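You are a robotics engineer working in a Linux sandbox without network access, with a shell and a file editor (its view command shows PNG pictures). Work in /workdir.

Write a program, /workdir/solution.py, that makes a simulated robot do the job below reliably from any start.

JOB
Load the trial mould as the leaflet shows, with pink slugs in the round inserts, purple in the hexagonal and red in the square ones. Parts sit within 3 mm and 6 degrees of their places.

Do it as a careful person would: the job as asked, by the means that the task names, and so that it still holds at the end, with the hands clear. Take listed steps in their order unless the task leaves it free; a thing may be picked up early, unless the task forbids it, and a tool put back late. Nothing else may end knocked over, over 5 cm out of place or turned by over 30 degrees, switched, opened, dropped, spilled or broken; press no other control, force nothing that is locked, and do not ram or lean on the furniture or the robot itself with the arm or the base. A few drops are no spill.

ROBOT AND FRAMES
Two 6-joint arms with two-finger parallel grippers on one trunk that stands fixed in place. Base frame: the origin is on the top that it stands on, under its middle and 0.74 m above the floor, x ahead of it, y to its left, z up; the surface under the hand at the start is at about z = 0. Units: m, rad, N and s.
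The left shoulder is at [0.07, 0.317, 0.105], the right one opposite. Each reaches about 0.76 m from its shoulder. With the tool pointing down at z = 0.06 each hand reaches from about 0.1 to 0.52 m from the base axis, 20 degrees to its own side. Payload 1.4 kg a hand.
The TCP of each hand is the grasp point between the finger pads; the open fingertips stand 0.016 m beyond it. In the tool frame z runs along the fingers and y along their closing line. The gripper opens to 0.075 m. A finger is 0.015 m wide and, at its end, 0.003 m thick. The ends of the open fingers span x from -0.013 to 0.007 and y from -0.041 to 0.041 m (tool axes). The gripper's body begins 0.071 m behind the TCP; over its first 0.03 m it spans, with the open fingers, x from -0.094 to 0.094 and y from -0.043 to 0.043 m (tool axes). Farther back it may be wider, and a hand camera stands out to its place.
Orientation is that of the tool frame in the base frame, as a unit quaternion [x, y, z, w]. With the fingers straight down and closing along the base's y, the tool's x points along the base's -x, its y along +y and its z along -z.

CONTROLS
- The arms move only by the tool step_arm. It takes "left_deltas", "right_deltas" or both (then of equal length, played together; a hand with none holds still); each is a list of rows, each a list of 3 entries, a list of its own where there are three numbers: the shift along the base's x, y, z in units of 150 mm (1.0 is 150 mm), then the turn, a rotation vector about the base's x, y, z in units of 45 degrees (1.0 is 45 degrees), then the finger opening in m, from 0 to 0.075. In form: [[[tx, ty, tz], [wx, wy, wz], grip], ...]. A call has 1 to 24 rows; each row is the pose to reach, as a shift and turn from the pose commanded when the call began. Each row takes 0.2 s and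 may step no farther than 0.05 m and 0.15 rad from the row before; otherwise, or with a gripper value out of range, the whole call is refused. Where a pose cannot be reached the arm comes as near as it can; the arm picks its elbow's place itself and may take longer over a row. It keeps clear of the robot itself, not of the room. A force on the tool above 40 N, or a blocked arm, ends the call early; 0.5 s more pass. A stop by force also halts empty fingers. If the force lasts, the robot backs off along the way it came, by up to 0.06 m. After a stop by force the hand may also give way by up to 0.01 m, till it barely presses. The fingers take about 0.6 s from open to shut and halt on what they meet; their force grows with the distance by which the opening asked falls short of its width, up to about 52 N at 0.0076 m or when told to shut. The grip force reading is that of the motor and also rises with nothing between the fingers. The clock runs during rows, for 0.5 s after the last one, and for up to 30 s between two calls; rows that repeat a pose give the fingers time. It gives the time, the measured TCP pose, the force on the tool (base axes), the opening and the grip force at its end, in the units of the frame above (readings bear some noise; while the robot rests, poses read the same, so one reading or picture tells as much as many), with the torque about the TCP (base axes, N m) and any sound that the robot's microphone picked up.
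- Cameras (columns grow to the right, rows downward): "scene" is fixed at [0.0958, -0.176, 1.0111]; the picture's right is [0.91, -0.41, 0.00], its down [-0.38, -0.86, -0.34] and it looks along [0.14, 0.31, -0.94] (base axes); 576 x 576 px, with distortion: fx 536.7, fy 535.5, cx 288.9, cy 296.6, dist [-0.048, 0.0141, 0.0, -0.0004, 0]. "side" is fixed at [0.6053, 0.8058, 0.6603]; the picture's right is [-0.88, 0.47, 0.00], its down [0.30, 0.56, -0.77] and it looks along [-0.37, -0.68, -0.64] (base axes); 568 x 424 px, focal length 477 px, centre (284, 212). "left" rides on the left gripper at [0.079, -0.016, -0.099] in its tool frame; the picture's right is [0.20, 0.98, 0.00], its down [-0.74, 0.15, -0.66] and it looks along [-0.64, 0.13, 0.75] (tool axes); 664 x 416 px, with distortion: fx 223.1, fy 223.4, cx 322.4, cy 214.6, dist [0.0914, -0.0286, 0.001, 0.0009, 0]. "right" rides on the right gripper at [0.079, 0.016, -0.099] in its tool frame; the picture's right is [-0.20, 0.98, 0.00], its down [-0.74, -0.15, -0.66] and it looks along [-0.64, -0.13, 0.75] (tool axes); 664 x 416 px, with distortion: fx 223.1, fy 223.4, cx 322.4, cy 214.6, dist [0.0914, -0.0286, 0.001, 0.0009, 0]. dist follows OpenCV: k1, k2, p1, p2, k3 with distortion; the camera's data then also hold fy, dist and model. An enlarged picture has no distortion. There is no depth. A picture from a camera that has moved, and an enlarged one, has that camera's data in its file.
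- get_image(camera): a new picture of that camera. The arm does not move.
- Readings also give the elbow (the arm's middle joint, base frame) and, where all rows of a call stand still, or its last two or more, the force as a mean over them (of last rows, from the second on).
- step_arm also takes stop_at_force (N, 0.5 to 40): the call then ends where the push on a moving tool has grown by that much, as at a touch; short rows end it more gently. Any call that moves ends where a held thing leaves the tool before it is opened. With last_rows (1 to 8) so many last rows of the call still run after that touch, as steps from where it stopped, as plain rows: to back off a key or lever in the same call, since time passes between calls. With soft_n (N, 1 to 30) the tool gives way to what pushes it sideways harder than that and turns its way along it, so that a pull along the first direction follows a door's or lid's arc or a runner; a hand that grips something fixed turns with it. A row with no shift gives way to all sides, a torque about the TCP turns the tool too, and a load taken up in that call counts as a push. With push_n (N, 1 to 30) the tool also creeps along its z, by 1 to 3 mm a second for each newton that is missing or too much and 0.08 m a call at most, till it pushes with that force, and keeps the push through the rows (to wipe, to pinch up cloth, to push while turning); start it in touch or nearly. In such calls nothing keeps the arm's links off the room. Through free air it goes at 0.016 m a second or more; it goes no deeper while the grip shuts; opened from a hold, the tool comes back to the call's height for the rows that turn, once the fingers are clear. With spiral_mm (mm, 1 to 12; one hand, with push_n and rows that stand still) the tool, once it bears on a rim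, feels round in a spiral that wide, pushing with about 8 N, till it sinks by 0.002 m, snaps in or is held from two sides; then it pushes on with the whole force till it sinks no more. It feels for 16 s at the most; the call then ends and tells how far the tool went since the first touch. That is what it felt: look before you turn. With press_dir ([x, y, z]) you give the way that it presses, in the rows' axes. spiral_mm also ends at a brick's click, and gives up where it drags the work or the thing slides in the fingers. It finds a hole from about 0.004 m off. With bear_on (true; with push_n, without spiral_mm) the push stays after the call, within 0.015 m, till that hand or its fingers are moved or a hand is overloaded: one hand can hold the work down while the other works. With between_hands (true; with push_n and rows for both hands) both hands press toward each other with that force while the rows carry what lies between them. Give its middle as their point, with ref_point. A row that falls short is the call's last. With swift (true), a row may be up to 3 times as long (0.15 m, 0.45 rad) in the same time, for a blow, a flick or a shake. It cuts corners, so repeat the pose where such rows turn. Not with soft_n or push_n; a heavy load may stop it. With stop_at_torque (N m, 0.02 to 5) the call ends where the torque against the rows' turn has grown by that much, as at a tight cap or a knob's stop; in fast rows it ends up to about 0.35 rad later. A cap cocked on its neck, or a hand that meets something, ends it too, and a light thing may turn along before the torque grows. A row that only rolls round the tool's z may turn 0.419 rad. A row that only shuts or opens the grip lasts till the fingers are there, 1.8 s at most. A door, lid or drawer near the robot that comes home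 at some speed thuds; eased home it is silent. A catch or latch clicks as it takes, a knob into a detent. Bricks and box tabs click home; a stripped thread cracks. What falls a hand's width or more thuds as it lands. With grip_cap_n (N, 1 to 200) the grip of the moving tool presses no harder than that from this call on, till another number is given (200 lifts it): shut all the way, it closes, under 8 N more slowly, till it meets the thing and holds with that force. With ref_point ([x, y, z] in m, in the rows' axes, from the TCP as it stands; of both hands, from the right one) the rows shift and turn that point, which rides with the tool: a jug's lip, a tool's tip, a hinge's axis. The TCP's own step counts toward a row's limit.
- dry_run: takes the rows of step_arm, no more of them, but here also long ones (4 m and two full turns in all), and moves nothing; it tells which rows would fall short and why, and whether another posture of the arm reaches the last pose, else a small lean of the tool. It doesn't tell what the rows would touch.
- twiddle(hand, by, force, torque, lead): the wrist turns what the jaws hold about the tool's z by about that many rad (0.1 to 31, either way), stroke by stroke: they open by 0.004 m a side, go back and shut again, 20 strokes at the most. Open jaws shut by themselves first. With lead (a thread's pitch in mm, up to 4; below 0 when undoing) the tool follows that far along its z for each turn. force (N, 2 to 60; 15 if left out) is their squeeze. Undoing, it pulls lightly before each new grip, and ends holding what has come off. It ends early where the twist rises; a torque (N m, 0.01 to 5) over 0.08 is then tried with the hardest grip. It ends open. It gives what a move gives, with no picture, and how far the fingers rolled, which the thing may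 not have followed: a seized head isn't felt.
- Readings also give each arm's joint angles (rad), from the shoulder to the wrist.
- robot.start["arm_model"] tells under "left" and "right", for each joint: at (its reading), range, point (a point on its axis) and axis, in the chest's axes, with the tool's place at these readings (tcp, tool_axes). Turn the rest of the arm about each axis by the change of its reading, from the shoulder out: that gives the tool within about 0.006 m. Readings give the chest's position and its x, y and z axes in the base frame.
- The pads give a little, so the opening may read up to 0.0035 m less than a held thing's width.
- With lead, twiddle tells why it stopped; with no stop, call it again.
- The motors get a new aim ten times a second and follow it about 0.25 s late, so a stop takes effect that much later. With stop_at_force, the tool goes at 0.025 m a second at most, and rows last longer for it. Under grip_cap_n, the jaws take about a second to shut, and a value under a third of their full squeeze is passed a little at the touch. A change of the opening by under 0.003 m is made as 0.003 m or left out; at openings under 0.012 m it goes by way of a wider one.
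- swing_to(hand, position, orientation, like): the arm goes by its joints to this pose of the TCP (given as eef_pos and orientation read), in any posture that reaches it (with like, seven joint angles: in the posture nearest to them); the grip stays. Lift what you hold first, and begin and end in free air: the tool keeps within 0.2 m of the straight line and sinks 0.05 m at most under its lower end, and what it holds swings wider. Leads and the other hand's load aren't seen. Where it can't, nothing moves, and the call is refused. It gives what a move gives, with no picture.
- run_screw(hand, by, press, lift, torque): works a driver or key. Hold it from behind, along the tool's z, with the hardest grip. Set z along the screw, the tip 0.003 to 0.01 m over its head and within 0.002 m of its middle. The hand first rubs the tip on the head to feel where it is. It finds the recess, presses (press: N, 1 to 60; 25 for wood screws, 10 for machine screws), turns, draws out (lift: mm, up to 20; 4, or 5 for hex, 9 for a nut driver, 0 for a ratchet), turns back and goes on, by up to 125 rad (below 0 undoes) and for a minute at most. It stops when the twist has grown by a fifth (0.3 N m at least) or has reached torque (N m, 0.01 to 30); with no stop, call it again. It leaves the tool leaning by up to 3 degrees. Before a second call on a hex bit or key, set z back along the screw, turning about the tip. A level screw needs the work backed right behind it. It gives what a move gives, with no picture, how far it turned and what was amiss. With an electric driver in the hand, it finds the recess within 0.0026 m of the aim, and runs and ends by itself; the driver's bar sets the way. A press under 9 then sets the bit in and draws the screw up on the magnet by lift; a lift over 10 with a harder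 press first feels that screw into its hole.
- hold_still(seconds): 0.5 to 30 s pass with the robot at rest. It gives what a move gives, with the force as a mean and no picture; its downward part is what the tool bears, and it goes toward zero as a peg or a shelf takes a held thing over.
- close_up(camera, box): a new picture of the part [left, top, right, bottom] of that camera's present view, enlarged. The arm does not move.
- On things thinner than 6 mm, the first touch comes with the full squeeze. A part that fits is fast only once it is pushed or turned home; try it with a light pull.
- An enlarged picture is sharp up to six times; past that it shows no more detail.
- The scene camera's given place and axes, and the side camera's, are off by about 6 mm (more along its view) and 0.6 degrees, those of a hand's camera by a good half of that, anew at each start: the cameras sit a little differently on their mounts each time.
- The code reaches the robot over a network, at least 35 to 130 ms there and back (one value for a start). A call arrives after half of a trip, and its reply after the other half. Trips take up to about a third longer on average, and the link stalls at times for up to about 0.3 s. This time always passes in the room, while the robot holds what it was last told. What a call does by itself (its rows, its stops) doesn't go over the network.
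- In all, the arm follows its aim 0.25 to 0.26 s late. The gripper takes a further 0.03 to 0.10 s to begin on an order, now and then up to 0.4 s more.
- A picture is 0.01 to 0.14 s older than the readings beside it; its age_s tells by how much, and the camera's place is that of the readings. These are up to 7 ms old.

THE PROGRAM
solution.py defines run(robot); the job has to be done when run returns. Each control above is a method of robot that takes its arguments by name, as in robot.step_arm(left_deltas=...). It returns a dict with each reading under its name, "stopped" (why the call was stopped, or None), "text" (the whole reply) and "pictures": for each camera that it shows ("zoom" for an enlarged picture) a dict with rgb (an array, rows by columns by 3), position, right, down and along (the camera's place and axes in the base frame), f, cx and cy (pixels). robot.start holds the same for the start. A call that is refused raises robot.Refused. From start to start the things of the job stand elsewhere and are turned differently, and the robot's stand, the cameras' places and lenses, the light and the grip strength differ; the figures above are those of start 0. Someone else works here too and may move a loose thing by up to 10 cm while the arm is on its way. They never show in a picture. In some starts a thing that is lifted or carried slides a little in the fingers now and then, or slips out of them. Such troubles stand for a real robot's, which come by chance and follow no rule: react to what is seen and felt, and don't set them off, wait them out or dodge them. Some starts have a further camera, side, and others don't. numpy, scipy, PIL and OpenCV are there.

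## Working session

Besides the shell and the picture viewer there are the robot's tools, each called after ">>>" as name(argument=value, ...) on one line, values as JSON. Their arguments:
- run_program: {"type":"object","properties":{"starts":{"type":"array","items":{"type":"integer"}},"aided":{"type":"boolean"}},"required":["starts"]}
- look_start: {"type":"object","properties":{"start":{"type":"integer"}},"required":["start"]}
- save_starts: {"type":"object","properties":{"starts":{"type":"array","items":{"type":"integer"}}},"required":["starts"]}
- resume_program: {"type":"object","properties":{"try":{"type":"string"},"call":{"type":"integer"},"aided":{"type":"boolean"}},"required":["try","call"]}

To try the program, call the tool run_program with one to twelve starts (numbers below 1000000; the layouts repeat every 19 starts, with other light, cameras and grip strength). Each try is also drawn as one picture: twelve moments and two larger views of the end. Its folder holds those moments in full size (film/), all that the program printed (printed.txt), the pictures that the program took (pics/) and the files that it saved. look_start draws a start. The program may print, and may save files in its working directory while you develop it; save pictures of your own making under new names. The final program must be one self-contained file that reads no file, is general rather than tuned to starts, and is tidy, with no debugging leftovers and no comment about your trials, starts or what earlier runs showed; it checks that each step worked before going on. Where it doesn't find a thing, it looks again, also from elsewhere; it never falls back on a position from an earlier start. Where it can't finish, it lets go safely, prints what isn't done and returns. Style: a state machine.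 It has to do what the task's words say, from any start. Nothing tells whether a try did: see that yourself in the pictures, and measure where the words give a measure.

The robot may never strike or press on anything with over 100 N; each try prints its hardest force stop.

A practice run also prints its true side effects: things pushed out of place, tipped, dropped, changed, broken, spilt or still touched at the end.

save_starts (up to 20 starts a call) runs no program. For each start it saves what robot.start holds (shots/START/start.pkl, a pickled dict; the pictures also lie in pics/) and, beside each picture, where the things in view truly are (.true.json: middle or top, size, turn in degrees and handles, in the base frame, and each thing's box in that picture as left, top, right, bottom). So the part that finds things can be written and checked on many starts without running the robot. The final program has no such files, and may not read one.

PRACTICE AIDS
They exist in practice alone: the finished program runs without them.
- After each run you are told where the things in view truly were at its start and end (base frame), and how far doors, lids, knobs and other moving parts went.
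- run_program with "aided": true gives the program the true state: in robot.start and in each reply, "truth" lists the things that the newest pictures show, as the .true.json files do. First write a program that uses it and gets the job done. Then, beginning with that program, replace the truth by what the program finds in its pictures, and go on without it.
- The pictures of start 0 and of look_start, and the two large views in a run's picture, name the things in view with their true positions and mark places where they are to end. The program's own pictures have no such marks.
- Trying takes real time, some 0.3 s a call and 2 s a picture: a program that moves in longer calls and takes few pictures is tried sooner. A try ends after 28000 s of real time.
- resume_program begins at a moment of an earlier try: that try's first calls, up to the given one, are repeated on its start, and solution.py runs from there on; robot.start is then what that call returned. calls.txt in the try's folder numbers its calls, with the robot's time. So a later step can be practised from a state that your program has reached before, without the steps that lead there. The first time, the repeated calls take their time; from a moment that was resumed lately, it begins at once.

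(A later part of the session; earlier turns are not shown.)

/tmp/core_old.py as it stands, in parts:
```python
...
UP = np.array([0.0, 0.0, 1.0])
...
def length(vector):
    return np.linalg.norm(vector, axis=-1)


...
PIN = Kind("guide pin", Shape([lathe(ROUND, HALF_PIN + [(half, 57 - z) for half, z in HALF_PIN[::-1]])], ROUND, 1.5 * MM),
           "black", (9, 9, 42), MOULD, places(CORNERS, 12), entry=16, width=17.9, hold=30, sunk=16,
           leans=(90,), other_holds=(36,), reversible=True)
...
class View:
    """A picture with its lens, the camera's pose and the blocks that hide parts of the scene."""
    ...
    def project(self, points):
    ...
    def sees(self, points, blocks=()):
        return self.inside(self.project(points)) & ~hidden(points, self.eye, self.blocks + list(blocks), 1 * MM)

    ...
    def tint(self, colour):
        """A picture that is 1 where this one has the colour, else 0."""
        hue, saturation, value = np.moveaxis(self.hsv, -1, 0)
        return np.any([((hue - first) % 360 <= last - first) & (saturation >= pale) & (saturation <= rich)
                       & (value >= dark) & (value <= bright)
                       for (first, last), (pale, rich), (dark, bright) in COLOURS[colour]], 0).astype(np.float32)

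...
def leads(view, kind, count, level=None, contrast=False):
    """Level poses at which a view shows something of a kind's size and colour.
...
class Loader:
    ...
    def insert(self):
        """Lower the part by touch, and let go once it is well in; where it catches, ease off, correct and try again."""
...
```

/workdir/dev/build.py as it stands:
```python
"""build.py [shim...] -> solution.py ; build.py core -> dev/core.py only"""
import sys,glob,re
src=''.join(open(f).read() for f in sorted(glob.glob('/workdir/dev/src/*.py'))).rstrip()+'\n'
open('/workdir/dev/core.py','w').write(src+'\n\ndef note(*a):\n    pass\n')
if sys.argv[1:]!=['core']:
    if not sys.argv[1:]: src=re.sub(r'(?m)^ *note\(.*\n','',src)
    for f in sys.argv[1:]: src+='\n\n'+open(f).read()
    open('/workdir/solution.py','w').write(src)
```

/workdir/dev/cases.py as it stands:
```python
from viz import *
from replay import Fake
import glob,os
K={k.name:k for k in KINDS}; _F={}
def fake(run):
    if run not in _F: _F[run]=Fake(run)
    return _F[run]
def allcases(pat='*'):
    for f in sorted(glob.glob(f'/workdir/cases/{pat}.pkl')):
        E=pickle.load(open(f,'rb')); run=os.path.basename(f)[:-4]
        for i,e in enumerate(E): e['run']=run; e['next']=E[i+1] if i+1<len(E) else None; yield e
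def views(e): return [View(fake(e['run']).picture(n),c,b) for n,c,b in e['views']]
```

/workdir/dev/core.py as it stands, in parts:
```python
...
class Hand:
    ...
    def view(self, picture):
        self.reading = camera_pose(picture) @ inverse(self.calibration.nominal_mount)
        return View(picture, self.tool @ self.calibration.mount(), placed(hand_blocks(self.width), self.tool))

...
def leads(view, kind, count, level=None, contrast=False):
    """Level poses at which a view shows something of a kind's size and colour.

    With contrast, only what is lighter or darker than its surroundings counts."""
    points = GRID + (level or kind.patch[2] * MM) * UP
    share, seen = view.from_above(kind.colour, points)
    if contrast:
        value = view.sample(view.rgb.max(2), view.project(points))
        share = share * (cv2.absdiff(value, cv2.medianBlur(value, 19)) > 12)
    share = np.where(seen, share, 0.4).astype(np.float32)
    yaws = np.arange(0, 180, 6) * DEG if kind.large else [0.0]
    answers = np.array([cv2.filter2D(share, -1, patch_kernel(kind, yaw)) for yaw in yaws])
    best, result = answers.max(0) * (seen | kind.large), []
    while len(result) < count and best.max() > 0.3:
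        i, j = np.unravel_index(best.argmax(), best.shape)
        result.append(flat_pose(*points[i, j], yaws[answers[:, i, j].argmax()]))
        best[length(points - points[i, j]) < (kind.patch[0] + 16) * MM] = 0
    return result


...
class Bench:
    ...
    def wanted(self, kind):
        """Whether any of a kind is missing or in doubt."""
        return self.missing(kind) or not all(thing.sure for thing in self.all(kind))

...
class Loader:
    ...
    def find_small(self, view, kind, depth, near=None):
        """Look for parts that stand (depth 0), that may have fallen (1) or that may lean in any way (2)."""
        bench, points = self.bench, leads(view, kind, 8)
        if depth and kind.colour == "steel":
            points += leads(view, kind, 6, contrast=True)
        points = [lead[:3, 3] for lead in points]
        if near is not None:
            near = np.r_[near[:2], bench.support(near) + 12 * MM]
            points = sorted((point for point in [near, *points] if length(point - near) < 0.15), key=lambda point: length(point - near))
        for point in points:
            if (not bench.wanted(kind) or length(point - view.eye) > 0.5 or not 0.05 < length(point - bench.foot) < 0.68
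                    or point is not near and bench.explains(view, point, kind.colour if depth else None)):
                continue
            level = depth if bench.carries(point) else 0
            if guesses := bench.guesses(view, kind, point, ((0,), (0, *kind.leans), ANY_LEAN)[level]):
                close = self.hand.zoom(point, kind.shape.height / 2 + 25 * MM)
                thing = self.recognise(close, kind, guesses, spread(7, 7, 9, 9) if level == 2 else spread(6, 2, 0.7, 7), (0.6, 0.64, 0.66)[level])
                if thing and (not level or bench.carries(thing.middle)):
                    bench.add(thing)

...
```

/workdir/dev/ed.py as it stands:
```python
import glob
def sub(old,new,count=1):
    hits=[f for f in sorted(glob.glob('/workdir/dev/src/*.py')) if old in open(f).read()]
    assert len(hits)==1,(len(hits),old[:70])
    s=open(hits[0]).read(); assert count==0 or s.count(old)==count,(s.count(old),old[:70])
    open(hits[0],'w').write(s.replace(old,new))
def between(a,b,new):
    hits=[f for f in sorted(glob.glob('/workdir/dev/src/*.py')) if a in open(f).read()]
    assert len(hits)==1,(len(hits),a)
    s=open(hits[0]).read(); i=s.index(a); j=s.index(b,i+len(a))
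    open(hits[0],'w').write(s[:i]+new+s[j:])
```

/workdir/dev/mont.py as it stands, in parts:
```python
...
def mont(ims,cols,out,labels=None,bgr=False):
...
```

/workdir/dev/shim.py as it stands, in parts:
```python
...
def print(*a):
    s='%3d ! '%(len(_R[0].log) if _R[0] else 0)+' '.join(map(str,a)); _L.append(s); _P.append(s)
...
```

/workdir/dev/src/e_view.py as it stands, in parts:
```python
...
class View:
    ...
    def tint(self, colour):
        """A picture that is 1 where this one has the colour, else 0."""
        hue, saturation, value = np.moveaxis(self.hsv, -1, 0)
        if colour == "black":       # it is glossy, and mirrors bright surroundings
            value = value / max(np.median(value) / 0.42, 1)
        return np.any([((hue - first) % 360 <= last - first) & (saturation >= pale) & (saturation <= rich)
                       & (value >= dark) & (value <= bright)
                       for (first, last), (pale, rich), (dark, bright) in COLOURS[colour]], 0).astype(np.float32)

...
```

```bash
cd /workdir && cat > /tmp/t8.py <<'EOF'
import sys,time; sys.path.insert(0,'/tmp')
from near2 import *
import core_old as O, collections
ims=[]
for run in ['027_start410','026_start331','026_start333','026_start336','026_start330','022_start136','014_start100','014_start102','014_start104','014_start110','023_start301','023_start304']:
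    E=list(allcases(run)); pins=[w for nm,w,h in [e for e in E if e['tag']=='pick'][0]['things'] if nm=='guide pin']; out=[]
    tot=np.zeros(3,int)
    for e in E:
        if e['tag']=='learn' and e['state']=='survey':
            v=views(e)[0]; vo=O.View(v.picture,v.camera,v.blocks); A,B=O.leads(vo,O.PIN,8),leads(v,PIN,8)
            for p in pins:
                c=p[:3,3]+.03*UP
                if v.sees(c[None])[0] and length(c-v.eye)<.5:
                    r=[next((i for i,l in enumerate(Ls) if length(l[:2,3]-p[:2,3])<.014),-1) for Ls in (A,B)]; tot+=[1,r[0]>=0,r[1]>=0]; out.append('%d>%d'%tuple(r))
            if run in('027_start410','026_start336') and len(ims)<(3 if '410' in run else 6) and e['n']>30:
                im=v.rgb.copy(); im[v.tint('black')>0]=(255,0,255)
                for l in B: cv2.circle(im,tuple(v.project(l[:3,3]).astype(int)),9,(255,255,0),2)
                ims.append(im)
    print(run,len(pins),tot,' '.join(out),flush=True)
mont(ims,3,'/workdir/pics/tmp.png')
EOF
python /tmp/t8.py
```

```text
027_start410 4 [15 15 13] 2>6 6>-1 1>4 0>2 1>-1 0>0 2>2 4>3 1>3 0>4 2>1 3>2 3>2 4>2 5>4
026_start331 4 [11  9  6] 4>5 7>7 7>-1 1>4 7>-1 -1>-1 1>3 2>4 7>-1 0>3 -1>-1
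026_start333 4 [13 13  9] 4>-1 2>6 3>5 3>5 1>1 2>2 5>-1 3>2 0>0 1>3 4>6 3>-1 7>-1
026_start336 4 [12  9  9] 1>7 2>2 1>1 1>4 4>1 -1>2 -1>-1 0>0 1>2 2>1 5>-1 -1>-1
026_start330 4 [16 14 11] 1>3 2>2 -1>-1 0>1 1>2 5>-1 2>3 3>4 6>7 4>4 7>5 -1>-1 3>7 5>-1 1>7 6>-1
022_start136 4 [9 7 6] 2>5 -1>-1 2>1 3>6 -1>-1 1>1 4>2 5>5 7>-1
014_start100 4 [21 15 11] 3>-1 4>6 -1>-1 4>2 5>1 -1>-1 2>0 3>5 4>2 0>3 0>3 3>-1 1>-1 5>2 1>0 0>1 -1>-1 -1>-1 4>-1 -1>-1 -1>-1
014_start102 4 [16 12 10] 3>5 0>3 -1>-1 1>0 3>2 -1>-1 1>5 3>3 4>4 -1>-1 2>6 1>-1 3>4 5>-1 7>7 -1>-1
014_start104 4 [18 13  9] -1>-1 -1>-1 6>6 5>7 7>-1 2>2 4>3 2>6 -1>1 3>-1 4>2 2>-1 3>7 6>3 0>-1 4>-1 -1>-1 -1>-1
014_start110 4 [6 3 1] 1>-1 -1>-1 -1>-1 -1>-1 3>-1 0>6
023_start301 4 [6 5 3] 1>5 3>-1 6>4 1>6 -1>-1 0>-1
023_start304 4 [17 13 12] 1>6 7>-1 3>-1 5>7 0>3 2>6 4>2 -1>7 1>1 2>4 -1>0 3>3 5>3 1>-1 3>6 -1>-1 -1>-1
```

View /workdir/pics/tmp.png

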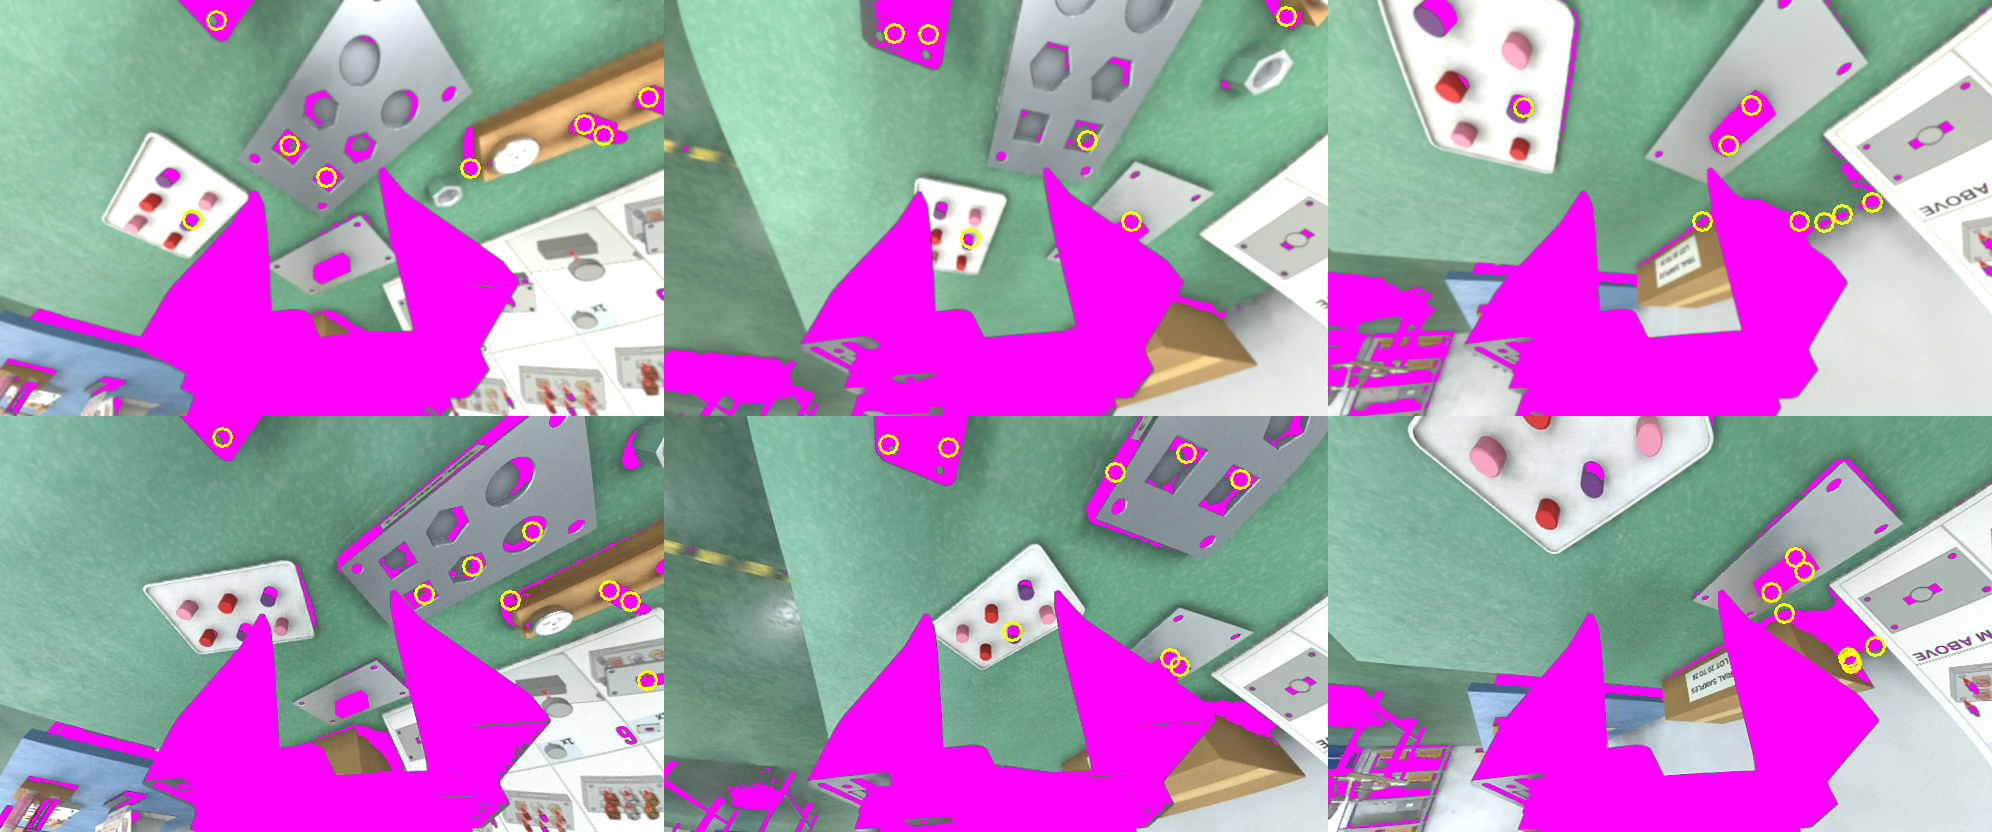

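```bash
cd /workdir && cat > /tmp/e6.py <<'EOF'
import sys; sys.path.insert(0,'/workdir/dev')
from ed import *
sub('''    best, result = answers.max(0) * (seen | kind.large), []''','''    best, result = answers.max(0) * (kind.large or seen & (length(points - view.eye) < 0.5)), []''')
sub('''leads(view, kind, 8)''','''leads(view, kind, 14)''')
sub('''            if (not bench.wanted(kind) or length(point - view.eye) > 0.5 or not 0.05''','''            if (not bench.wanted(kind) or not 0.05''')
sub('''np.median(value) / 0.42''','''np.median(value) / 0.48''')
EOF
python /tmp/e6.py; python dev/build.py core; sed -i 's/leads(v,PIN,8)/leads(v,PIN,14)/' /tmp/t8.py; python /tmp/t8.py & python /tmp/t7.py | cut -c1-90; wait
```

```text
027_start410 4 [15 15 15] 2>3 6>8 1>1 0>0 1>6 0>2 2>1 4>3 1>1 0>2 2>4 3>3 3>0 4>1 5>3
026_start331 4 [11  9  9] 4>1 7>4 7>9 1>4 7>8 -1>-1 1>3 2>5 7>10 0>0 -1>-1
026_start333 4 [13 13 13] 4>4 2>3 3>3 3>3 1>0 2>2 5>6 3>2 0>0 1>3 4>5 3>3 7>7
026_start336 4 [12  9 11] 1>5 2>1 1>1 1>1 4>2 -1>4 -1>8 0>1 1>2 2>0 5>5 -1>-1
026_start330 4 [16 14 16] 1>2 2>3 -1>8 0>1 1>0 5>5 2>1 3>3 6>4 4>6 7>4 -1>8 3>7 5>5 1>2 6>11
022_start136 4 [9 7 9] 2>3 -1>7 2>1 3>3 -1>8 1>1 4>2 5>4 7>5
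014_start100 4 [21 15 18] 3>4 4>3 -1>10 4>2 5>0 -1>-1 2>3 3>4 4>2 0>1 0>0 3>12 1>1 5>2 1>1 0>0 -1>-1 -1>7 4>3 -1>9 -1>-1
014_start102 4 [16 12 13] 3>3 0>2 -1>-1 1>0 3>1 -1>5 1>2 3>1 4>4 -1>-1 2>4 1>6 3>2 5>10 7>7 -1>-1
014_start104 4 [18 13 13] -1>-1 -1>-1 6>6 5>5 7>7 2>0 4>2 2>0 -1>12 3>3 4>3 2>9 3>6 6>8 0>-1 4>5 -1>-1 -1>-1
014_start110 4 [6 3 2] 1>-1 -1>-1 -1>-1 -1>-1 3>8 0>5
023_start301 4 [6 5 5] 1>0 3>4 6>2 1>6 -1>-1 0>2
023_start304 4 [17 13 15] 1>4 7>10 3>-1 5>5 0>1 2>5 4>2 -1>6 1>0 2>1 -1>3 3>2 5>4 1>1 3>5 -1>-1 -1>12
027_start410 good n66 old min 0.08 med 0.28 new min 0.64 med 0.87 | bad q>.5: [[0.44, 0.91
026_start331 good n20 old min 0.52 med 0.84 new min 0.71 med 0.92 | bad q>.5: [[0.71, 0.81
026_start333 good n23 old min 0.39 med 0.65 new min 0.59 med 0.92 | bad q>.5: [] 7>8 8>8 5
026_start336 good n25 old min 0.32 med 0.82 new min 0.40 med 0.92 | bad q>.5: [] 4>8 2>7 2
022_start136 good n28 old min 0.47 med 0.92 new min 0.47 med 0.93 | bad q>.5: [] 7>8 5>8 3
014_start100 good n17 old min 0.85 med 0.90 new min 0.87 med 0.95 | bad q>.5: [] 7>8 7>8 8
014_start102 good n16 old min 0.57 med 0.86 new min 0.70 med 0.95 | bad q>.5: [] 2>8 5>8 4
014_start104 good n16 old min 0.66 med 0.86 new min 0.88 med 0.93 | bad q>.5: [] 7>8 6>8 8
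014_start110 good n16 old min 0.54 med 0.82 new min 0.78 med 0.94 | bad q>.5: [] 0>8 3>8 8
023_start301 good n4 old min 0.90 med 0.94 new min 0.94 med 0.95 | bad q>.5: [] 3>8 0>3 1>
```

```bash
cd /workdir && python dev/build.py dev/shim.py; cp -r dev/src dev/src_028
```

```text
(no output)
```

>>> run_program(starts=[412,413,414,415,416,417,418,419,420,421,426,433])

```text
start 412: the program ran to its end; ended at 695 s after 610 calls; force stops 0; side effects: none; picture: runs/028_start412/film.png
truly, at the start (base frame, m): mould base middle [0.289, -0.278, 0.014], turned -91.0 degrees; round insert middle [0.15, -0.236, 0.014], turned -62.0 degrees; silicone slug middle [0.146, -0.563, 0.015], turned -121.0 degrees; hexagonal insert middle [0.182, 0.003, 0.014], turned -57.0 degrees; round insert middle [0.244, -0.084, 0.014], turned -104.0 degrees; silicone slug middle [0.216, -0.542, 0.015], turned -121.0 degrees; silicone slug middle [0.201, -0.47, 0.015], turned -121.0 degrees; square insert middle [0.187, -0.144, 0.014], turned -49.0 degrees; silicone slug middle [0.189, -0.588, 0.015], turned -121.0 degrees; square insert middle [0.172, -0.085, 0.014], turned -127.0 degrees; silicone slug middle [0.173, -0.516, 0.015], turned -121.0 degrees; guide pin middle [0.448, -0.032, 0.041], turned -91.0 degrees; hexagonal insert middle [0.319, -0.118, 0.014], turned -74.0 degrees; guide pin middle [0.447, -0.079, 0.041], turned -91.0 degrees; guide pin middle [0.446, -0.127, 0.041], turned -91.0 degrees; guide pin middle [0.445, -0.175, 0.041], turned -91.0 degrees
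truly, at the end (base frame, m): mould base middle [0.289, -0.278, 0.014], turned -91.0 degrees; round insert middle [0.262, -0.228, 0.028], turned 41.0 degrees; silicone slug middle [0.319, -0.228, 0.041], turned -34.0 degrees; hexagonal insert middle [0.317, -0.279, 0.028], turned -151.0 degrees; round insert middle [0.318, -0.228, 0.028], turned -134.0 degrees; silicone slug middle [0.317, -0.279, 0.041], turned -61.0 degrees; silicone slug middle [0.261, -0.278, 0.041], turned -77.0 degrees; square insert middle [0.26, -0.327, 0.028], turned -90.0 degrees; silicone slug middle [0.26, -0.327, 0.041], turned -62.0 degrees; square insert middle [0.317, -0.328, 0.028], turned 179.0 degrees; silicone slug middle [0.316, -0.329, 0.041], turned -77.0 degrees; guide pin middle [0.338, -0.364, 0.041], turned -89.0 degrees; hexagonal insert middle [0.262, -0.278, 0.028], turned -90.0 degrees; guide pin middle [0.34, -0.193, 0.041], turned -121.0 degrees; guide pin middle [0.24, -0.191, 0.041], turned -50.0 degrees; guide pin middle [0.238, -0.364, 0.041], turned -155.0 degrees
610 calls, 1331 s, 0 remarks

start 413: the program ran to its end; ended at 845 s after 631 calls; force stops 0; side effects: none; picture: runs/028_start413/film.png
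truly, at the start (base frame, m): mould base middle [0.223, -0.366, 0.014], turned -88.0 degrees; round insert middle [0.211, -0.229, 0.014], turned -114.0 degrees; silicone slug middle [0.231, -0.656, 0.015], turned -67.0 degrees; hexagonal insert middle [0.324, -0.177, 0.014], turned -91.0 degrees; round insert middle [0.339, -0.041, 0.014], turned -79.0 degrees; silicone slug middle [0.256, -0.586, 0.015], turned -67.0 degrees; silicone slug middle [0.189, -0.556, 0.015], turned -67.0 degrees; silicone slug middle [0.277, -0.636, 0.015], turned -67.0 degrees; square insert middle [0.233, -0.115, 0.014], turned -74.0 degrees; silicone slug middle [0.21, -0.606, 0.015], turned -67.0 degrees; guide pin middle [0.406, -0.019, 0.041], turned -84.0 degrees; hexagonal insert middle [0.217, -0.168, 0.014], turned -96.0 degrees; guide pin middle [0.411, -0.067, 0.041], turned -84.0 degrees; guide pin middle [0.415, -0.114, 0.041], turned -84.0 degrees; guide pin middle [0.42, -0.162, 0.041], turned -84.0 degrees; silicone slug middle [0.235, -0.537, 0.015], turned -67.0 degrees
truly, at the end (base frame, m): mould base middle [0.223, -0.366, 0.014], turned -88.0 degrees; round insert middle [0.194, -0.318, 0.028], turned -154.0 degrees; silicone slug middle [0.249, -0.316, 0.041], turned -12.0 degrees; hexagonal insert middle [0.251, -0.366, 0.028], turned -148.0 degrees; round insert middle [0.249, -0.316, 0.028], turned -146.0 degrees; silicone slug middle [0.25, -0.366, 0.041], turned -38.0 degrees; silicone slug middle [0.196, -0.368, 0.041], turned -51.0 degrees; silicone slug middle [0.252, -0.415, 0.041], turned -36.0 degrees; square insert middle [0.252, -0.416, 0.028], turned -88.0 degrees; silicone slug middle [0.197, -0.418, 0.041], turned -56.0 degrees; guide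 pin middle [0.27, -0.279, 0.041], turned -100.0 degrees; hexagonal insert middle [0.195, -0.367, 0.028], turned 152.0 degrees; guide pin middle [0.275, -0.451, 0.041], turned -86.0 degrees; guide pin middle [0.175, -0.454, 0.041], turned -145.0 degrees; guide pin middle [0.171, -0.282, 0.041], turned -51.0 degrees; silicone slug middle [0.193, -0.317, 0.041], turned -48.0 degrees
631 calls, 1539 s, 2 remarks
147 ! PICK: the square insert has left the fingers
224 ! PICK: the square insert is not where it was

start 414: the program ran to its end; ended at 699 s after 595 calls; force stops 0; side effects: none; picture: runs/028_start414/film.png
truly, at the start (base frame, m): mould base middle [0.281, 0.412, 0.014], turned -78.0 degrees; round insert middle [0.154, 0.511, 0.014], turned -89.0 degrees; silicone slug middle [0.156, 0.122, 0.015], turned -88.0 degrees; hexagonal insert middle [0.335, 0.711, 0.014], turned -64.0 degrees; round insert middle [0.308, 0.65, 0.014], turned -116.0 degrees; silicone slug middle [0.205, 0.178, 0.015], turned -88.0 degrees; silicone slug middle [0.153, 0.23, 0.015], turned -88.0 degrees; square insert middle [0.371, 0.655, 0.014], turned -93.0 degrees; silicone slug middle [0.206, 0.124, 0.015], turned -88.0 degrees; square insert middle [0.176, 0.61, 0.014], turned -100.0 degrees; silicone slug middle [0.155, 0.176, 0.015], turned -88.0 degrees; guide pin middle [0.486, 0.709, 0.041], turned -103.0 degrees; hexagonal insert middle [0.313, 0.562, 0.014], turned -91.0 degrees; guide pin middle [0.475, 0.662, 0.041], turned -103.0 degrees; guide pin middle [0.463, 0.615, 0.041], turned -103.0 degrees; guide pin middle [0.452, 0.568, 0.041], turned -103.0 degrees
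truly, at the end (base frame, m): mould base middle [0.281, 0.412, 0.014], turned -78.0 degrees; round insert middle [0.299, 0.466, 0.028], turned -103.0 degrees; silicone slug middle [0.244, 0.455, 0.041], turned 12.0 degrees; hexagonal insert middle [0.309, 0.418, 0.028], turned -78.0 degrees; round insert middle [0.243, 0.455, 0.028], turned -163.0 degrees; silicone slug middle [0.309, 0.417, 0.041], turned -32.0 degrees; silicone slug middle [0.255, 0.406, 0.041], turned -47.0 degrees; square insert middle [0.319, 0.368, 0.028], turned -168.0 degrees; silicone slug middle [0.32, 0.368, 0.041], turned -29.0 degrees; square insert middle [0.264, 0.357, 0.028], turned -168.0 degrees; silicone slug middle [0.264, 0.358, 0.041], turned -63.0 degrees; guide pin middle [0.215, 0.486, 0.041], turned -94.0 degrees; hexagonal insert middle [0.254, 0.406, 0.028], turned -138.0 degrees; guide pin middle [0.348, 0.338, 0.041], turned -123.0 degrees; guide pin middle [0.313, 0.506, 0.041], turned -124.0 degrees; guide pin middle [0.25, 0.318, 0.041], turned -110.0 degrees
595 calls, 1302 s, 0 remarks

start 415: the program ran to its end; ended at 708 s after 655 calls; force stops 0; side effects: none; picture: runs/028_start415/film.png
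truly, at the start (base frame, m): mould base middle [0.288, -0.304, 0.014], turned -87.0 degrees; round insert middle [0.212, -0.137, 0.014], turned -60.0 degrees; silicone slug middle [0.222, -0.631, 0.015], turned -73.0 degrees; hexagonal insert middle [0.349, -0.02, 0.014], turned -112.0 degrees; round insert middle [0.383, -0.099, 0.014], turned -90.0 degrees; silicone slug middle [0.254, -0.564, 0.015], turned -73.0 degrees; silicone slug middle [0.19, -0.527, 0.015], turned -73.0 degrees; square insert middle [0.314, -0.079, 0.014], turned -57.0 degrees; silicone slug middle [0.27, -0.616, 0.015], turned -73.0 degrees; square insert middle [0.146, -0.193, 0.014], turned -75.0 degrees; silicone slug middle [0.206, -0.579, 0.015], turned -73.0 degrees; guide pin middle [0.472, 0.03, 0.041], turned -95.0 degrees; hexagonal insert middle [0.272, -0.148, 0.014], turned -77.0 degrees; guide pin middle [0.467, -0.018, 0.041], turned -95.0 degrees; guide pin middle [0.463, -0.066, 0.041], turned -95.0 degrees; guide pin middle [0.459, -0.114, 0.041], turned -95.0 degrees
truly, at the end (base frame, m): mould base middle [0.288, -0.304, 0.014], turned -87.0 degrees; round insert middle [0.257, -0.255, 0.028], turned -88.0 degrees; silicone slug middle [0.257, -0.255, 0.041], turned 6.0 degrees; hexagonal insert middle [0.316, -0.302, 0.028], turned -147.0 degrees; round insert middle [0.313, -0.252, 0.028], turned -105.0 degrees; silicone slug middle [0.316, -0.303, 0.041], turned -11.0 degrees; silicone slug middle [0.259, -0.305, 0.041], turned -9.0 degrees; square insert middle [0.319, -0.352, 0.028], turned -87.0 degrees; silicone slug middle [0.319, -0.352, 0.041], turned -27.0 degrees; square insert middle [0.263, -0.355, 0.028], turned -87.0 degrees; silicone slug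 middle [0.262, -0.355, 0.041], turned -24.0 degrees; guide pin middle [0.342, -0.387, 0.041], turned -88.0 degrees; hexagonal insert middle [0.26, -0.305, 0.028], turned -87.0 degrees; guide pin middle [0.333, -0.215, 0.041], turned -123.0 degrees; guide pin middle [0.243, -0.393, 0.041], turned -56.0 degrees; guide pin middle [0.233, -0.221, 0.041], turned -105.0 degrees
655 calls, 1375 s, 0 remarks

start 416: the program ran to its end; ended at 769 s after 702 calls; force stops 0; side effects: none; picture: runs/028_start416/film.png
truly, at the start (base frame, m): mould base middle [0.264, -0.281, 0.014], turned -86.0 degrees; round insert middle [0.142, -0.189, 0.014], turned -107.0 degrees; silicone slug middle [0.2, -0.592, 0.015], turned -65.0 degrees; hexagonal insert middle [0.145, -0.016, 0.014], turned -79.0 degrees; round insert middle [0.231, -0.111, 0.014], turned -58.0 degrees; silicone slug middle [0.223, -0.522, 0.015], turned -65.0 degrees; silicone slug middle [0.155, -0.494, 0.015], turned -65.0 degrees; square insert middle [0.363, -0.064, 0.014], turned -92.0 degrees; silicone slug middle [0.246, -0.571, 0.015], turned -65.0 degrees; square insert middle [0.307, -0.053, 0.014], turned -127.0 degrees; silicone slug middle [0.178, -0.543, 0.015], turned -65.0 degrees; guide pin middle [0.501, -0.032, 0.041], turned -90.0 degrees; hexagonal insert middle [0.292, -0.114, 0.014], turned -62.0 degrees; guide pin middle [0.501, -0.08, 0.041], turned -90.0 degrees; guide pin middle [0.501, -0.128, 0.041], turned -90.0 degrees; guide pin middle [0.501, -0.176, 0.041], turned -90.0 degrees
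truly, at the end (base frame, m): mould base middle [0.264, -0.281, 0.014], turned -86.0 degrees; round insert middle [0.233, -0.233, 0.028], turned -120.0 degrees; silicone slug middle [0.288, -0.229, 0.041], turned 14.0 degrees; hexagonal insert middle [0.236, -0.282, 0.028], turned -86.0 degrees; round insert middle [0.289, -0.229, 0.028], turned -90.0 degrees; silicone slug middle [0.292, -0.279, 0.041], turned -1.0 degrees; silicone slug middle [0.236, -0.282, 0.041], turned -5.0 degrees; square insert middle [0.296, -0.329, 0.028], turned -86.0 degrees; silicone slug middle [0.296, -0.328, 0.041], turned -16.0 degrees; square insert middle [0.239, -0.333, 0.028], turned 94.0 degrees; silicone slug middle [0.239, -0.332, 0.041], turned -29.0 degrees; guide pin middle [0.32, -0.363, 0.041], turned -69.0 degrees; hexagonal insert middle [0.292, -0.279, 0.028], turned -86.0 degrees; guide pin middle [0.308, -0.191, 0.041], turned -111.0 degrees; guide pin middle [0.208, -0.198, 0.041], turned -112.0 degrees; guide pin middle [0.221, -0.37, 0.041], turned -76.0 degrees
702 calls, 1511 s, 0 remarks

start 417: the program ran to its end; ended at 777 s after 725 calls; force stops 0; side effects: none; picture: runs/028_start417/film.png
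truly, at the start (base frame, m): mould base middle [0.245, -0.35, 0.014], turned -89.0 degrees; round insert middle [0.211, -0.202, 0.014], turned -112.0 degrees; silicone slug middle [0.111, -0.639, 0.015], turned -103.0 degrees; hexagonal insert middle [0.171, -0.027, 0.014], turned -36.0 degrees; round insert middle [0.302, -0.027, 0.014], turned -103.0 degrees; silicone slug middle [0.172, -0.598, 0.015], turned -103.0 degrees; silicone slug middle [0.135, -0.534, 0.015], turned -103.0 degrees; square insert middle [0.277, -0.135, 0.014], turned -66.0 degrees; silicone slug middle [0.159, -0.651, 0.015], turned -103.0 degrees; square insert middle [0.16, -0.103, 0.014], turned -117.0 degrees; silicone slug middle [0.123, -0.587, 0.015], turned -103.0 degrees; guide pin middle [0.406, -0.136, 0.041], turned -77.0 degrees; hexagonal insert middle [0.335, -0.162, 0.014], turned -97.0 degrees; guide pin middle [0.417, -0.183, 0.041], turned -77.0 degrees; guide pin middle [0.427, -0.23, 0.041], turned -77.0 degrees; guide pin middle [0.438, -0.277, 0.041], turned -77.0 degrees
truly, at the end (base frame, m): mould base middle [0.245, -0.35, 0.014], turned -89.0 degrees; round insert middle [0.216, -0.3, 0.028], turned -144.0 degrees; silicone slug middle [0.273, -0.3, 0.041], turned -26.0 degrees; hexagonal insert middle [0.217, -0.35, 0.028], turned -149.0 degrees; round insert middle [0.272, -0.299, 0.028], turned -139.0 degrees; silicone slug middle [0.272, -0.349, 0.041], turned -41.0 degrees; silicone slug middle [0.216, -0.35, 0.041], turned -70.0 degrees; square insert middle [0.273, -0.399, 0.028], turned -89.0 degrees; silicone slug middle [0.273, -0.399, 0.041], turned -54.0 degrees; square insert middle [0.218, -0.4, 0.028], turned -179.0 degrees; silicone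 slug middle [0.218, -0.4, 0.041], turned -55.0 degrees; guide pin middle [0.296, -0.435, 0.041], turned -120.0 degrees; hexagonal insert middle [0.273, -0.349, 0.028], turned -149.0 degrees; guide pin middle [0.196, -0.436, 0.041], turned -140.0 degrees; guide pin middle [0.194, -0.264, 0.041], turned -111.0 degrees; guide pin middle [0.294, -0.263, 0.041], turned -77.0 degrees
725 calls, 1580 s, 1 remarks
280 ! PICK: the hexagonal insert is not where it was

start 418: the program ran to its end; ended at 701 s after 631 calls; force stops 0; side effects: none; picture: runs/028_start418/film.png
truly, at the start (base frame, m): mould base middle [0.304, 0.218, 0.014], turned -87.0 degrees; round insert middle [0.139, 0.253, 0.014], turned -104.0 degrees; silicone slug middle [0.205, -0.109, 0.015], turned -121.0 degrees; hexagonal insert middle [0.283, 0.517, 0.014], turned -56.0 degrees; round insert middle [0.22, 0.415, 0.014], turned -70.0 degrees; silicone slug middle [0.276, -0.089, 0.015], turned -121.0 degrees; silicone slug middle [0.261, -0.016, 0.015], turned -121.0 degrees; square insert middle [0.324, 0.446, 0.014], turned -72.0 degrees; silicone slug middle [0.248, -0.135, 0.015], turned -121.0 degrees; square insert middle [0.176, 0.347, 0.014], turned -82.0 degrees; silicone slug middle [0.233, -0.062, 0.015], turned -121.0 degrees; guide pin middle [0.462, 0.448, 0.041], turned -92.0 degrees; hexagonal insert middle [0.198, 0.229, 0.014], turned -120.0 degrees; guide pin middle [0.46, 0.4, 0.041], turned -92.0 degrees; guide pin middle [0.458, 0.352, 0.041], turned -92.0 degrees; guide pin middle [0.456, 0.304, 0.041], turned -92.0 degrees
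truly, at the end (base frame, m): mould base middle [0.304, 0.218, 0.014], turned -87.0 degrees; round insert middle [0.33, 0.27, 0.028], turned -25.0 degrees; silicone slug middle [0.274, 0.266, 0.041], turned -59.0 degrees; hexagonal insert middle [0.333, 0.219, 0.028], turned -87.0 degrees; round insert middle [0.274, 0.266, 0.028], turned -114.0 degrees; silicone slug middle [0.333, 0.219, 0.041], turned -76.0 degrees; silicone slug middle [0.277, 0.217, 0.041], turned -76.0 degrees; square insert middle [0.335, 0.17, 0.028], turned -87.0 degrees; square insert middle [0.279, 0.167, 0.028], turned -178.0 degrees; silicone slug middle [0.335, 0.169, 0.041], turned -86.0 degrees; guide pin middle [0.259, 0.129, 0.041], turned -119.0 degrees; hexagonal insert middle [0.277, 0.217, 0.028], turned -147.0 degrees; guide pin middle [0.35, 0.306, 0.041], turned -99.0 degrees; guide pin middle [0.25, 0.301, 0.041], turned -64.0 degrees; guide pin middle [0.359, 0.135, 0.041], turned -89.0 degrees; silicone slug middle [0.331, 0.269, 0.041], turned -85.0 degrees
631 calls, 1376 s, 0 remarks

start 419: the program ran to its end; ended at 766 s after 661 calls; force stops 0; side effects: none; picture: runs/028_start419/film.png
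truly, at the start (base frame, m): mould base middle [0.245, -0.332, 0.014], turned -92.0 degrees; round insert middle [0.25, -0.136, 0.014], turned -75.0 degrees; silicone slug middle [0.104, -0.648, 0.015], turned -91.0 degrees; hexagonal insert middle [0.168, -0.084, 0.014], turned -62.0 degrees; round insert middle [0.268, -0.028, 0.014], turned -100.0 degrees; silicone slug middle [0.155, -0.595, 0.015], turned -91.0 degrees; silicone slug middle [0.107, -0.54, 0.015], turned -91.0 degrees; square insert middle [0.135, -0.236, 0.014], turned -73.0 degrees; silicone slug middle [0.154, -0.649, 0.015], turned -91.0 degrees; square insert middle [0.13, -0.158, 0.014], turned -122.0 degrees; silicone slug middle [0.105, -0.594, 0.015], turned -91.0 degrees; guide pin middle [0.418, -0.101, 0.041], turned -94.0 degrees; hexagonal insert middle [0.248, -0.188, 0.014], turned -93.0 degrees; guide pin middle [0.415, -0.148, 0.041], turned -94.0 degrees; guide pin middle [0.411, -0.196, 0.041], turned -94.0 degrees; guide pin middle [0.408, -0.244, 0.041], turned -94.0 degrees
truly, at the end (base frame, m): mould base middle [0.245, -0.332, 0.014], turned -92.0 degrees; round insert middle [0.219, -0.282, 0.028], turned -147.0 degrees; silicone slug middle [0.275, -0.283, 0.041], turned -19.0 degrees; hexagonal insert middle [0.273, -0.333, 0.028], turned -151.0 degrees; round insert middle [0.275, -0.283, 0.028], turned -152.0 degrees; silicone slug middle [0.273, -0.333, 0.041], turned -19.0 degrees; silicone slug middle [0.217, -0.332, 0.041], turned -66.0 degrees; square insert middle [0.216, -0.382, 0.028], turned -91.0 degrees; silicone slug middle [0.272, -0.383, 0.041], turned -32.0 degrees; square insert middle [0.272, -0.383, 0.028], turned 88.0 degrees; silicone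 slug middle [0.217, -0.382, 0.041], turned -62.0 degrees; guide pin middle [0.297, -0.248, 0.041], turned -81.0 degrees; hexagonal insert middle [0.217, -0.332, 0.028], turned 148.0 degrees; guide pin middle [0.292, -0.42, 0.041], turned -123.0 degrees; guide pin middle [0.193, -0.417, 0.041], turned -172.0 degrees; guide pin middle [0.198, -0.245, 0.041], turned -126.0 degrees
661 calls, 1463 s, 1 remarks
587 ! PICK: the lid is not where it was

start 420: the program ran to its end; ended at 741 s after 652 calls; force stops 0; side effects: none; picture: runs/028_start420/film.png
truly, at the start (base frame, m): mould base middle [0.224, -0.355, 0.014], turned -94.0 degrees; round insert middle [0.211, -0.136, 0.014], turned -92.0 degrees; silicone slug middle [0.16, -0.642, 0.015], turned -96.0 degrees; hexagonal insert middle [0.169, -0.016, 0.014], turned -53.0 degrees; round insert middle [0.29, -0.044, 0.014], turned -113.0 degrees; silicone slug middle [0.215, -0.593, 0.015], turned -96.0 degrees; silicone slug middle [0.171, -0.534, 0.015], turned -96.0 degrees; square insert middle [0.274, -0.109, 0.014], turned -103.0 degrees; silicone slug middle [0.21, -0.647, 0.015], turned -96.0 degrees; square insert middle [0.147, -0.134, 0.014], turned -74.0 degrees; silicone slug middle [0.166, -0.588, 0.015], turned -96.0 degrees; guide pin middle [0.38, -0.139, 0.041], turned -68.0 degrees; hexagonal insert middle [0.27, -0.212, 0.014], turned -108.0 degrees; guide pin middle [0.397, -0.183, 0.041], turned -68.0 degrees; guide pin middle [0.415, -0.228, 0.041], turned -68.0 degrees; guide pin middle [0.433, -0.273, 0.041], turned -68.0 degrees
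truly, at the end (base frame, m): mould base middle [0.224, -0.355, 0.014], turned -94.0 degrees; round insert middle [0.199, -0.303, 0.028], turned -170.0 degrees; silicone slug middle [0.255, -0.309, 0.041], turned -25.0 degrees; hexagonal insert middle [0.251, -0.357, 0.028], turned -154.0 degrees; round insert middle [0.255, -0.308, 0.028], turned -162.0 degrees; silicone slug middle [0.25, -0.358, 0.041], turned -53.0 degrees; silicone slug middle [0.195, -0.354, 0.041], turned -85.0 degrees; square insert middle [0.247, -0.408, 0.028], turned 176.0 degrees; silicone slug middle [0.248, -0.408, 0.041], turned -53.0 degrees; square insert middle [0.192, -0.404, 0.028], turned 86.0 degrees; guide pin middle [0.167, -0.438, 0.041], turned -171.0 degrees; hexagonal insert middle [0.195, -0.354, 0.028], turned 145.0 degrees; guide pin middle [0.18, -0.266, 0.041], turned -129.0 degrees; guide pin middle [0.267, -0.445, 0.041], turned -116.0 degrees; guide pin middle [0.28, -0.274, 0.041], turned -71.0 degrees; silicone slug middle [0.198, -0.304, 0.041], turned -82.0 degrees
652 calls, 1468 s, 0 remarks

start 421: the program ran to its end; ended at 833 s after 725 calls; force stops 0; side effects: none; picture: runs/028_start421/film.png
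truly, at the start (base frame, m): mould base middle [0.213, -0.347, 0.014], turned -77.0 degrees; round insert middle [0.113, -0.199, 0.014], turned -78.0 degrees; silicone slug middle [0.158, -0.634, 0.015], turned -101.0 degrees; hexagonal insert middle [0.12, -0.056, 0.014], turned -76.0 degrees; round insert middle [0.182, -0.124, 0.014], turned -128.0 degrees; silicone slug middle [0.217, -0.591, 0.015], turned -101.0 degrees; silicone slug middle [0.179, -0.528, 0.015], turned -101.0 degrees; square insert middle [0.339, -0.115, 0.014], turned -56.0 degrees; silicone slug middle [0.207, -0.644, 0.015], turned -101.0 degrees; square insert middle [0.25, -0.107, 0.014], turned -123.0 degrees; silicone slug middle [0.168, -0.581, 0.015], turned -101.0 degrees; guide pin middle [0.448, -0.028, 0.041], turned -100.0 degrees; hexagonal insert middle [0.32, -0.201, 0.014], turned -94.0 degrees; guide pin middle [0.439, -0.075, 0.041], turned -100.0 degrees; guide pin middle [0.431, -0.123, 0.041], turned -100.0 degrees; guide pin middle [0.422, -0.17, 0.041], turned -100.0 degrees
truly, at the end (base frame, m): mould base middle [0.213, -0.347, 0.014], turned -77.0 degrees; round insert middle [0.174, -0.305, 0.028], turned -141.0 degrees; silicone slug middle [0.229, -0.293, 0.041], turned -44.0 degrees; hexagonal insert middle [0.187, -0.354, 0.028], turned 163.0 degrees; round insert middle [0.229, -0.292, 0.028], turned 168.0 degrees; silicone slug middle [0.24, -0.342, 0.041], turned -61.0 degrees; silicone slug middle [0.186, -0.353, 0.041], turned -106.0 degrees; square insert middle [0.253, -0.39, 0.028], turned -76.0 degrees; silicone slug middle [0.252, -0.389, 0.041], turned -73.0 degrees; square insert middle [0.197, -0.402, 0.028], turned 103.0 degrees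; silicone slug middle [0.197, -0.401, 0.041], turned -103.0 degrees; guide pin middle [0.242, -0.252, 0.041], turned -131.0 degrees; hexagonal insert middle [0.241, -0.341, 0.028], turned -77.0 degrees; guide pin middle [0.282, -0.419, 0.041], turned -75.0 degrees; guide pin middle [0.185, -0.443, 0.041], turned -138.0 degrees; guide pin middle [0.145, -0.275, 0.041], turned -151.0 degrees
725 calls, 1537 s, 0 remarks

start 426: the program ran to its end; ended at 851 s after 725 calls; force stops 0; side effects: none; picture: runs/028_start426/film.png
truly, at the start (base frame, m): mould base middle [0.238, 0.362, 0.014], turned -93.0 degrees; round insert middle [0.259, 0.567, 0.014], turned -78.0 degrees; silicone slug middle [0.12, 0.041, 0.015], turned -83.0 degrees; hexagonal insert middle [0.075, 0.637, 0.014], turned -42.0 degrees; round insert middle [0.289, 0.689, 0.014], turned -79.0 degrees; silicone slug middle [0.163, 0.1, 0.015], turned -83.0 degrees; silicone slug middle [0.107, 0.148, 0.015], turned -83.0 degrees; square insert middle [0.148, 0.499, 0.014], turned -87.0 degrees; silicone slug middle [0.17, 0.047, 0.015], turned -83.0 degrees; square insert middle [0.072, 0.495, 0.014], turned -122.0 degrees; silicone slug middle [0.113, 0.094, 0.015], turned -83.0 degrees; guide pin middle [0.448, 0.631, 0.041], turned -101.0 degrees; hexagonal insert middle [0.295, 0.512, 0.014], turned -102.0 degrees; guide pin middle [0.439, 0.584, 0.041], turned -101.0 degrees; guide pin middle [0.43, 0.537, 0.041], turned -101.0 degrees; guide pin middle [0.421, 0.49, 0.041], turned -101.0 degrees
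truly, at the end (base frame, m): mould base middle [0.238, 0.362, 0.014], turned -93.0 degrees; round insert middle [0.213, 0.413, 0.028], turned -84.0 degrees; silicone slug middle [0.268, 0.409, 0.041], turned 18.0 degrees; round insert middle [0.268, 0.41, 0.028], turned 85.0 degrees; silicone slug middle [0.266, 0.359, 0.041], turned 1.0 degrees; silicone slug middle [0.21, 0.363, 0.041], turned 80.0 degrees; square insert middle [0.263, 0.31, 0.028], turned 177.0 degrees; silicone slug middle [0.262, 0.31, 0.041], turned -27.0 degrees; square insert middle [0.207, 0.313, 0.028], turned -94.0 degrees; silicone slug middle [0.207, 0.314, 0.041], turned 34.0 degrees; guide pin middle [0.283, 0.273, 0.041], turned -108.0 degrees; hexagonal insert middle [0.21, 0.363, 0.028], turned -93.0 degrees; guide pin middle [0.293, 0.444, 0.041], turned -113.0 degrees; guide pin middle [0.193, 0.451, 0.041], turned -69.0 degrees; guide pin middle [0.183, 0.279, 0.041], turned -94.0 degrees; silicone slug middle [0.212, 0.412, 0.041], turned -12.0 degrees
725 calls, 1585 s, 1 remarks
426 ! PICK: the purple slug is not where it was

start 433: the program ran to its end; ended at 792 s after 652 calls; force stops 0; side effects: none; picture: runs/028_start433/film.png
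truly, at the start (base frame, m): mould base middle [0.281, 0.412, 0.014], turned -78.0 degrees; round insert middle [0.154, 0.511, 0.014], turned -89.0 degrees; silicone slug middle [0.156, 0.122, 0.015], turned -88.0 degrees; hexagonal insert middle [0.335, 0.711, 0.014], turned -64.0 degrees; round insert middle [0.308, 0.65, 0.014], turned -116.0 degrees; silicone slug middle [0.205, 0.178, 0.015], turned -88.0 degrees; silicone slug middle [0.153, 0.23, 0.015], turned -88.0 degrees; square insert middle [0.371, 0.655, 0.014], turned -93.0 degrees; silicone slug middle [0.206, 0.124, 0.015], turned -88.0 degrees; square insert middle [0.176, 0.61, 0.014], turned -100.0 degrees; silicone slug middle [0.155, 0.176, 0.015], turned -88.0 degrees; guide pin middle [0.486, 0.709, 0.041], turned -103.0 degrees; hexagonal insert middle [0.313, 0.562, 0.014], turned -91.0 degrees; guide pin middle [0.475, 0.662, 0.041], turned -103.0 degrees; guide pin middle [0.463, 0.615, 0.041], turned -103.0 degrees; guide pin middle [0.452, 0.568, 0.041], turned -103.0 degrees
truly, at the end (base frame, m): mould base middle [0.281, 0.412, 0.014], turned -78.0 degrees; round insert middle [0.299, 0.467, 0.028], turned -129.0 degrees; silicone slug middle [0.244, 0.456, 0.041], turned 16.0 degrees; hexagonal insert middle [0.309, 0.418, 0.028], turned -138.0 degrees; round insert middle [0.244, 0.455, 0.028], turned -102.0 degrees; silicone slug middle [0.31, 0.418, 0.041], turned -47.0 degrees; silicone slug middle [0.253, 0.406, 0.041], turned -46.0 degrees; square insert middle [0.319, 0.368, 0.028], turned -168.0 degrees; silicone slug middle [0.318, 0.368, 0.041], turned -32.0 degrees; square insert middle [0.264, 0.357, 0.028], turned -169.0 degrees; silicone slug middle [0.264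, 0.358, 0.041], turned -58.0 degrees; guide pin middle [0.215, 0.486, 0.041], turned -90.0 degrees; hexagonal insert middle [0.254, 0.406, 0.028], turned -138.0 degrees; guide pin middle [0.347, 0.338, 0.041], turned -124.0 degrees; guide pin middle [0.313, 0.506, 0.041], turned -113.0 degrees; guide pin middle [0.25, 0.318, 0.041], turned -94.0 degrees
652 calls, 1440 s, 1 remarks
158 ! ALIGN: the hexagonal insert has left the fingers
```

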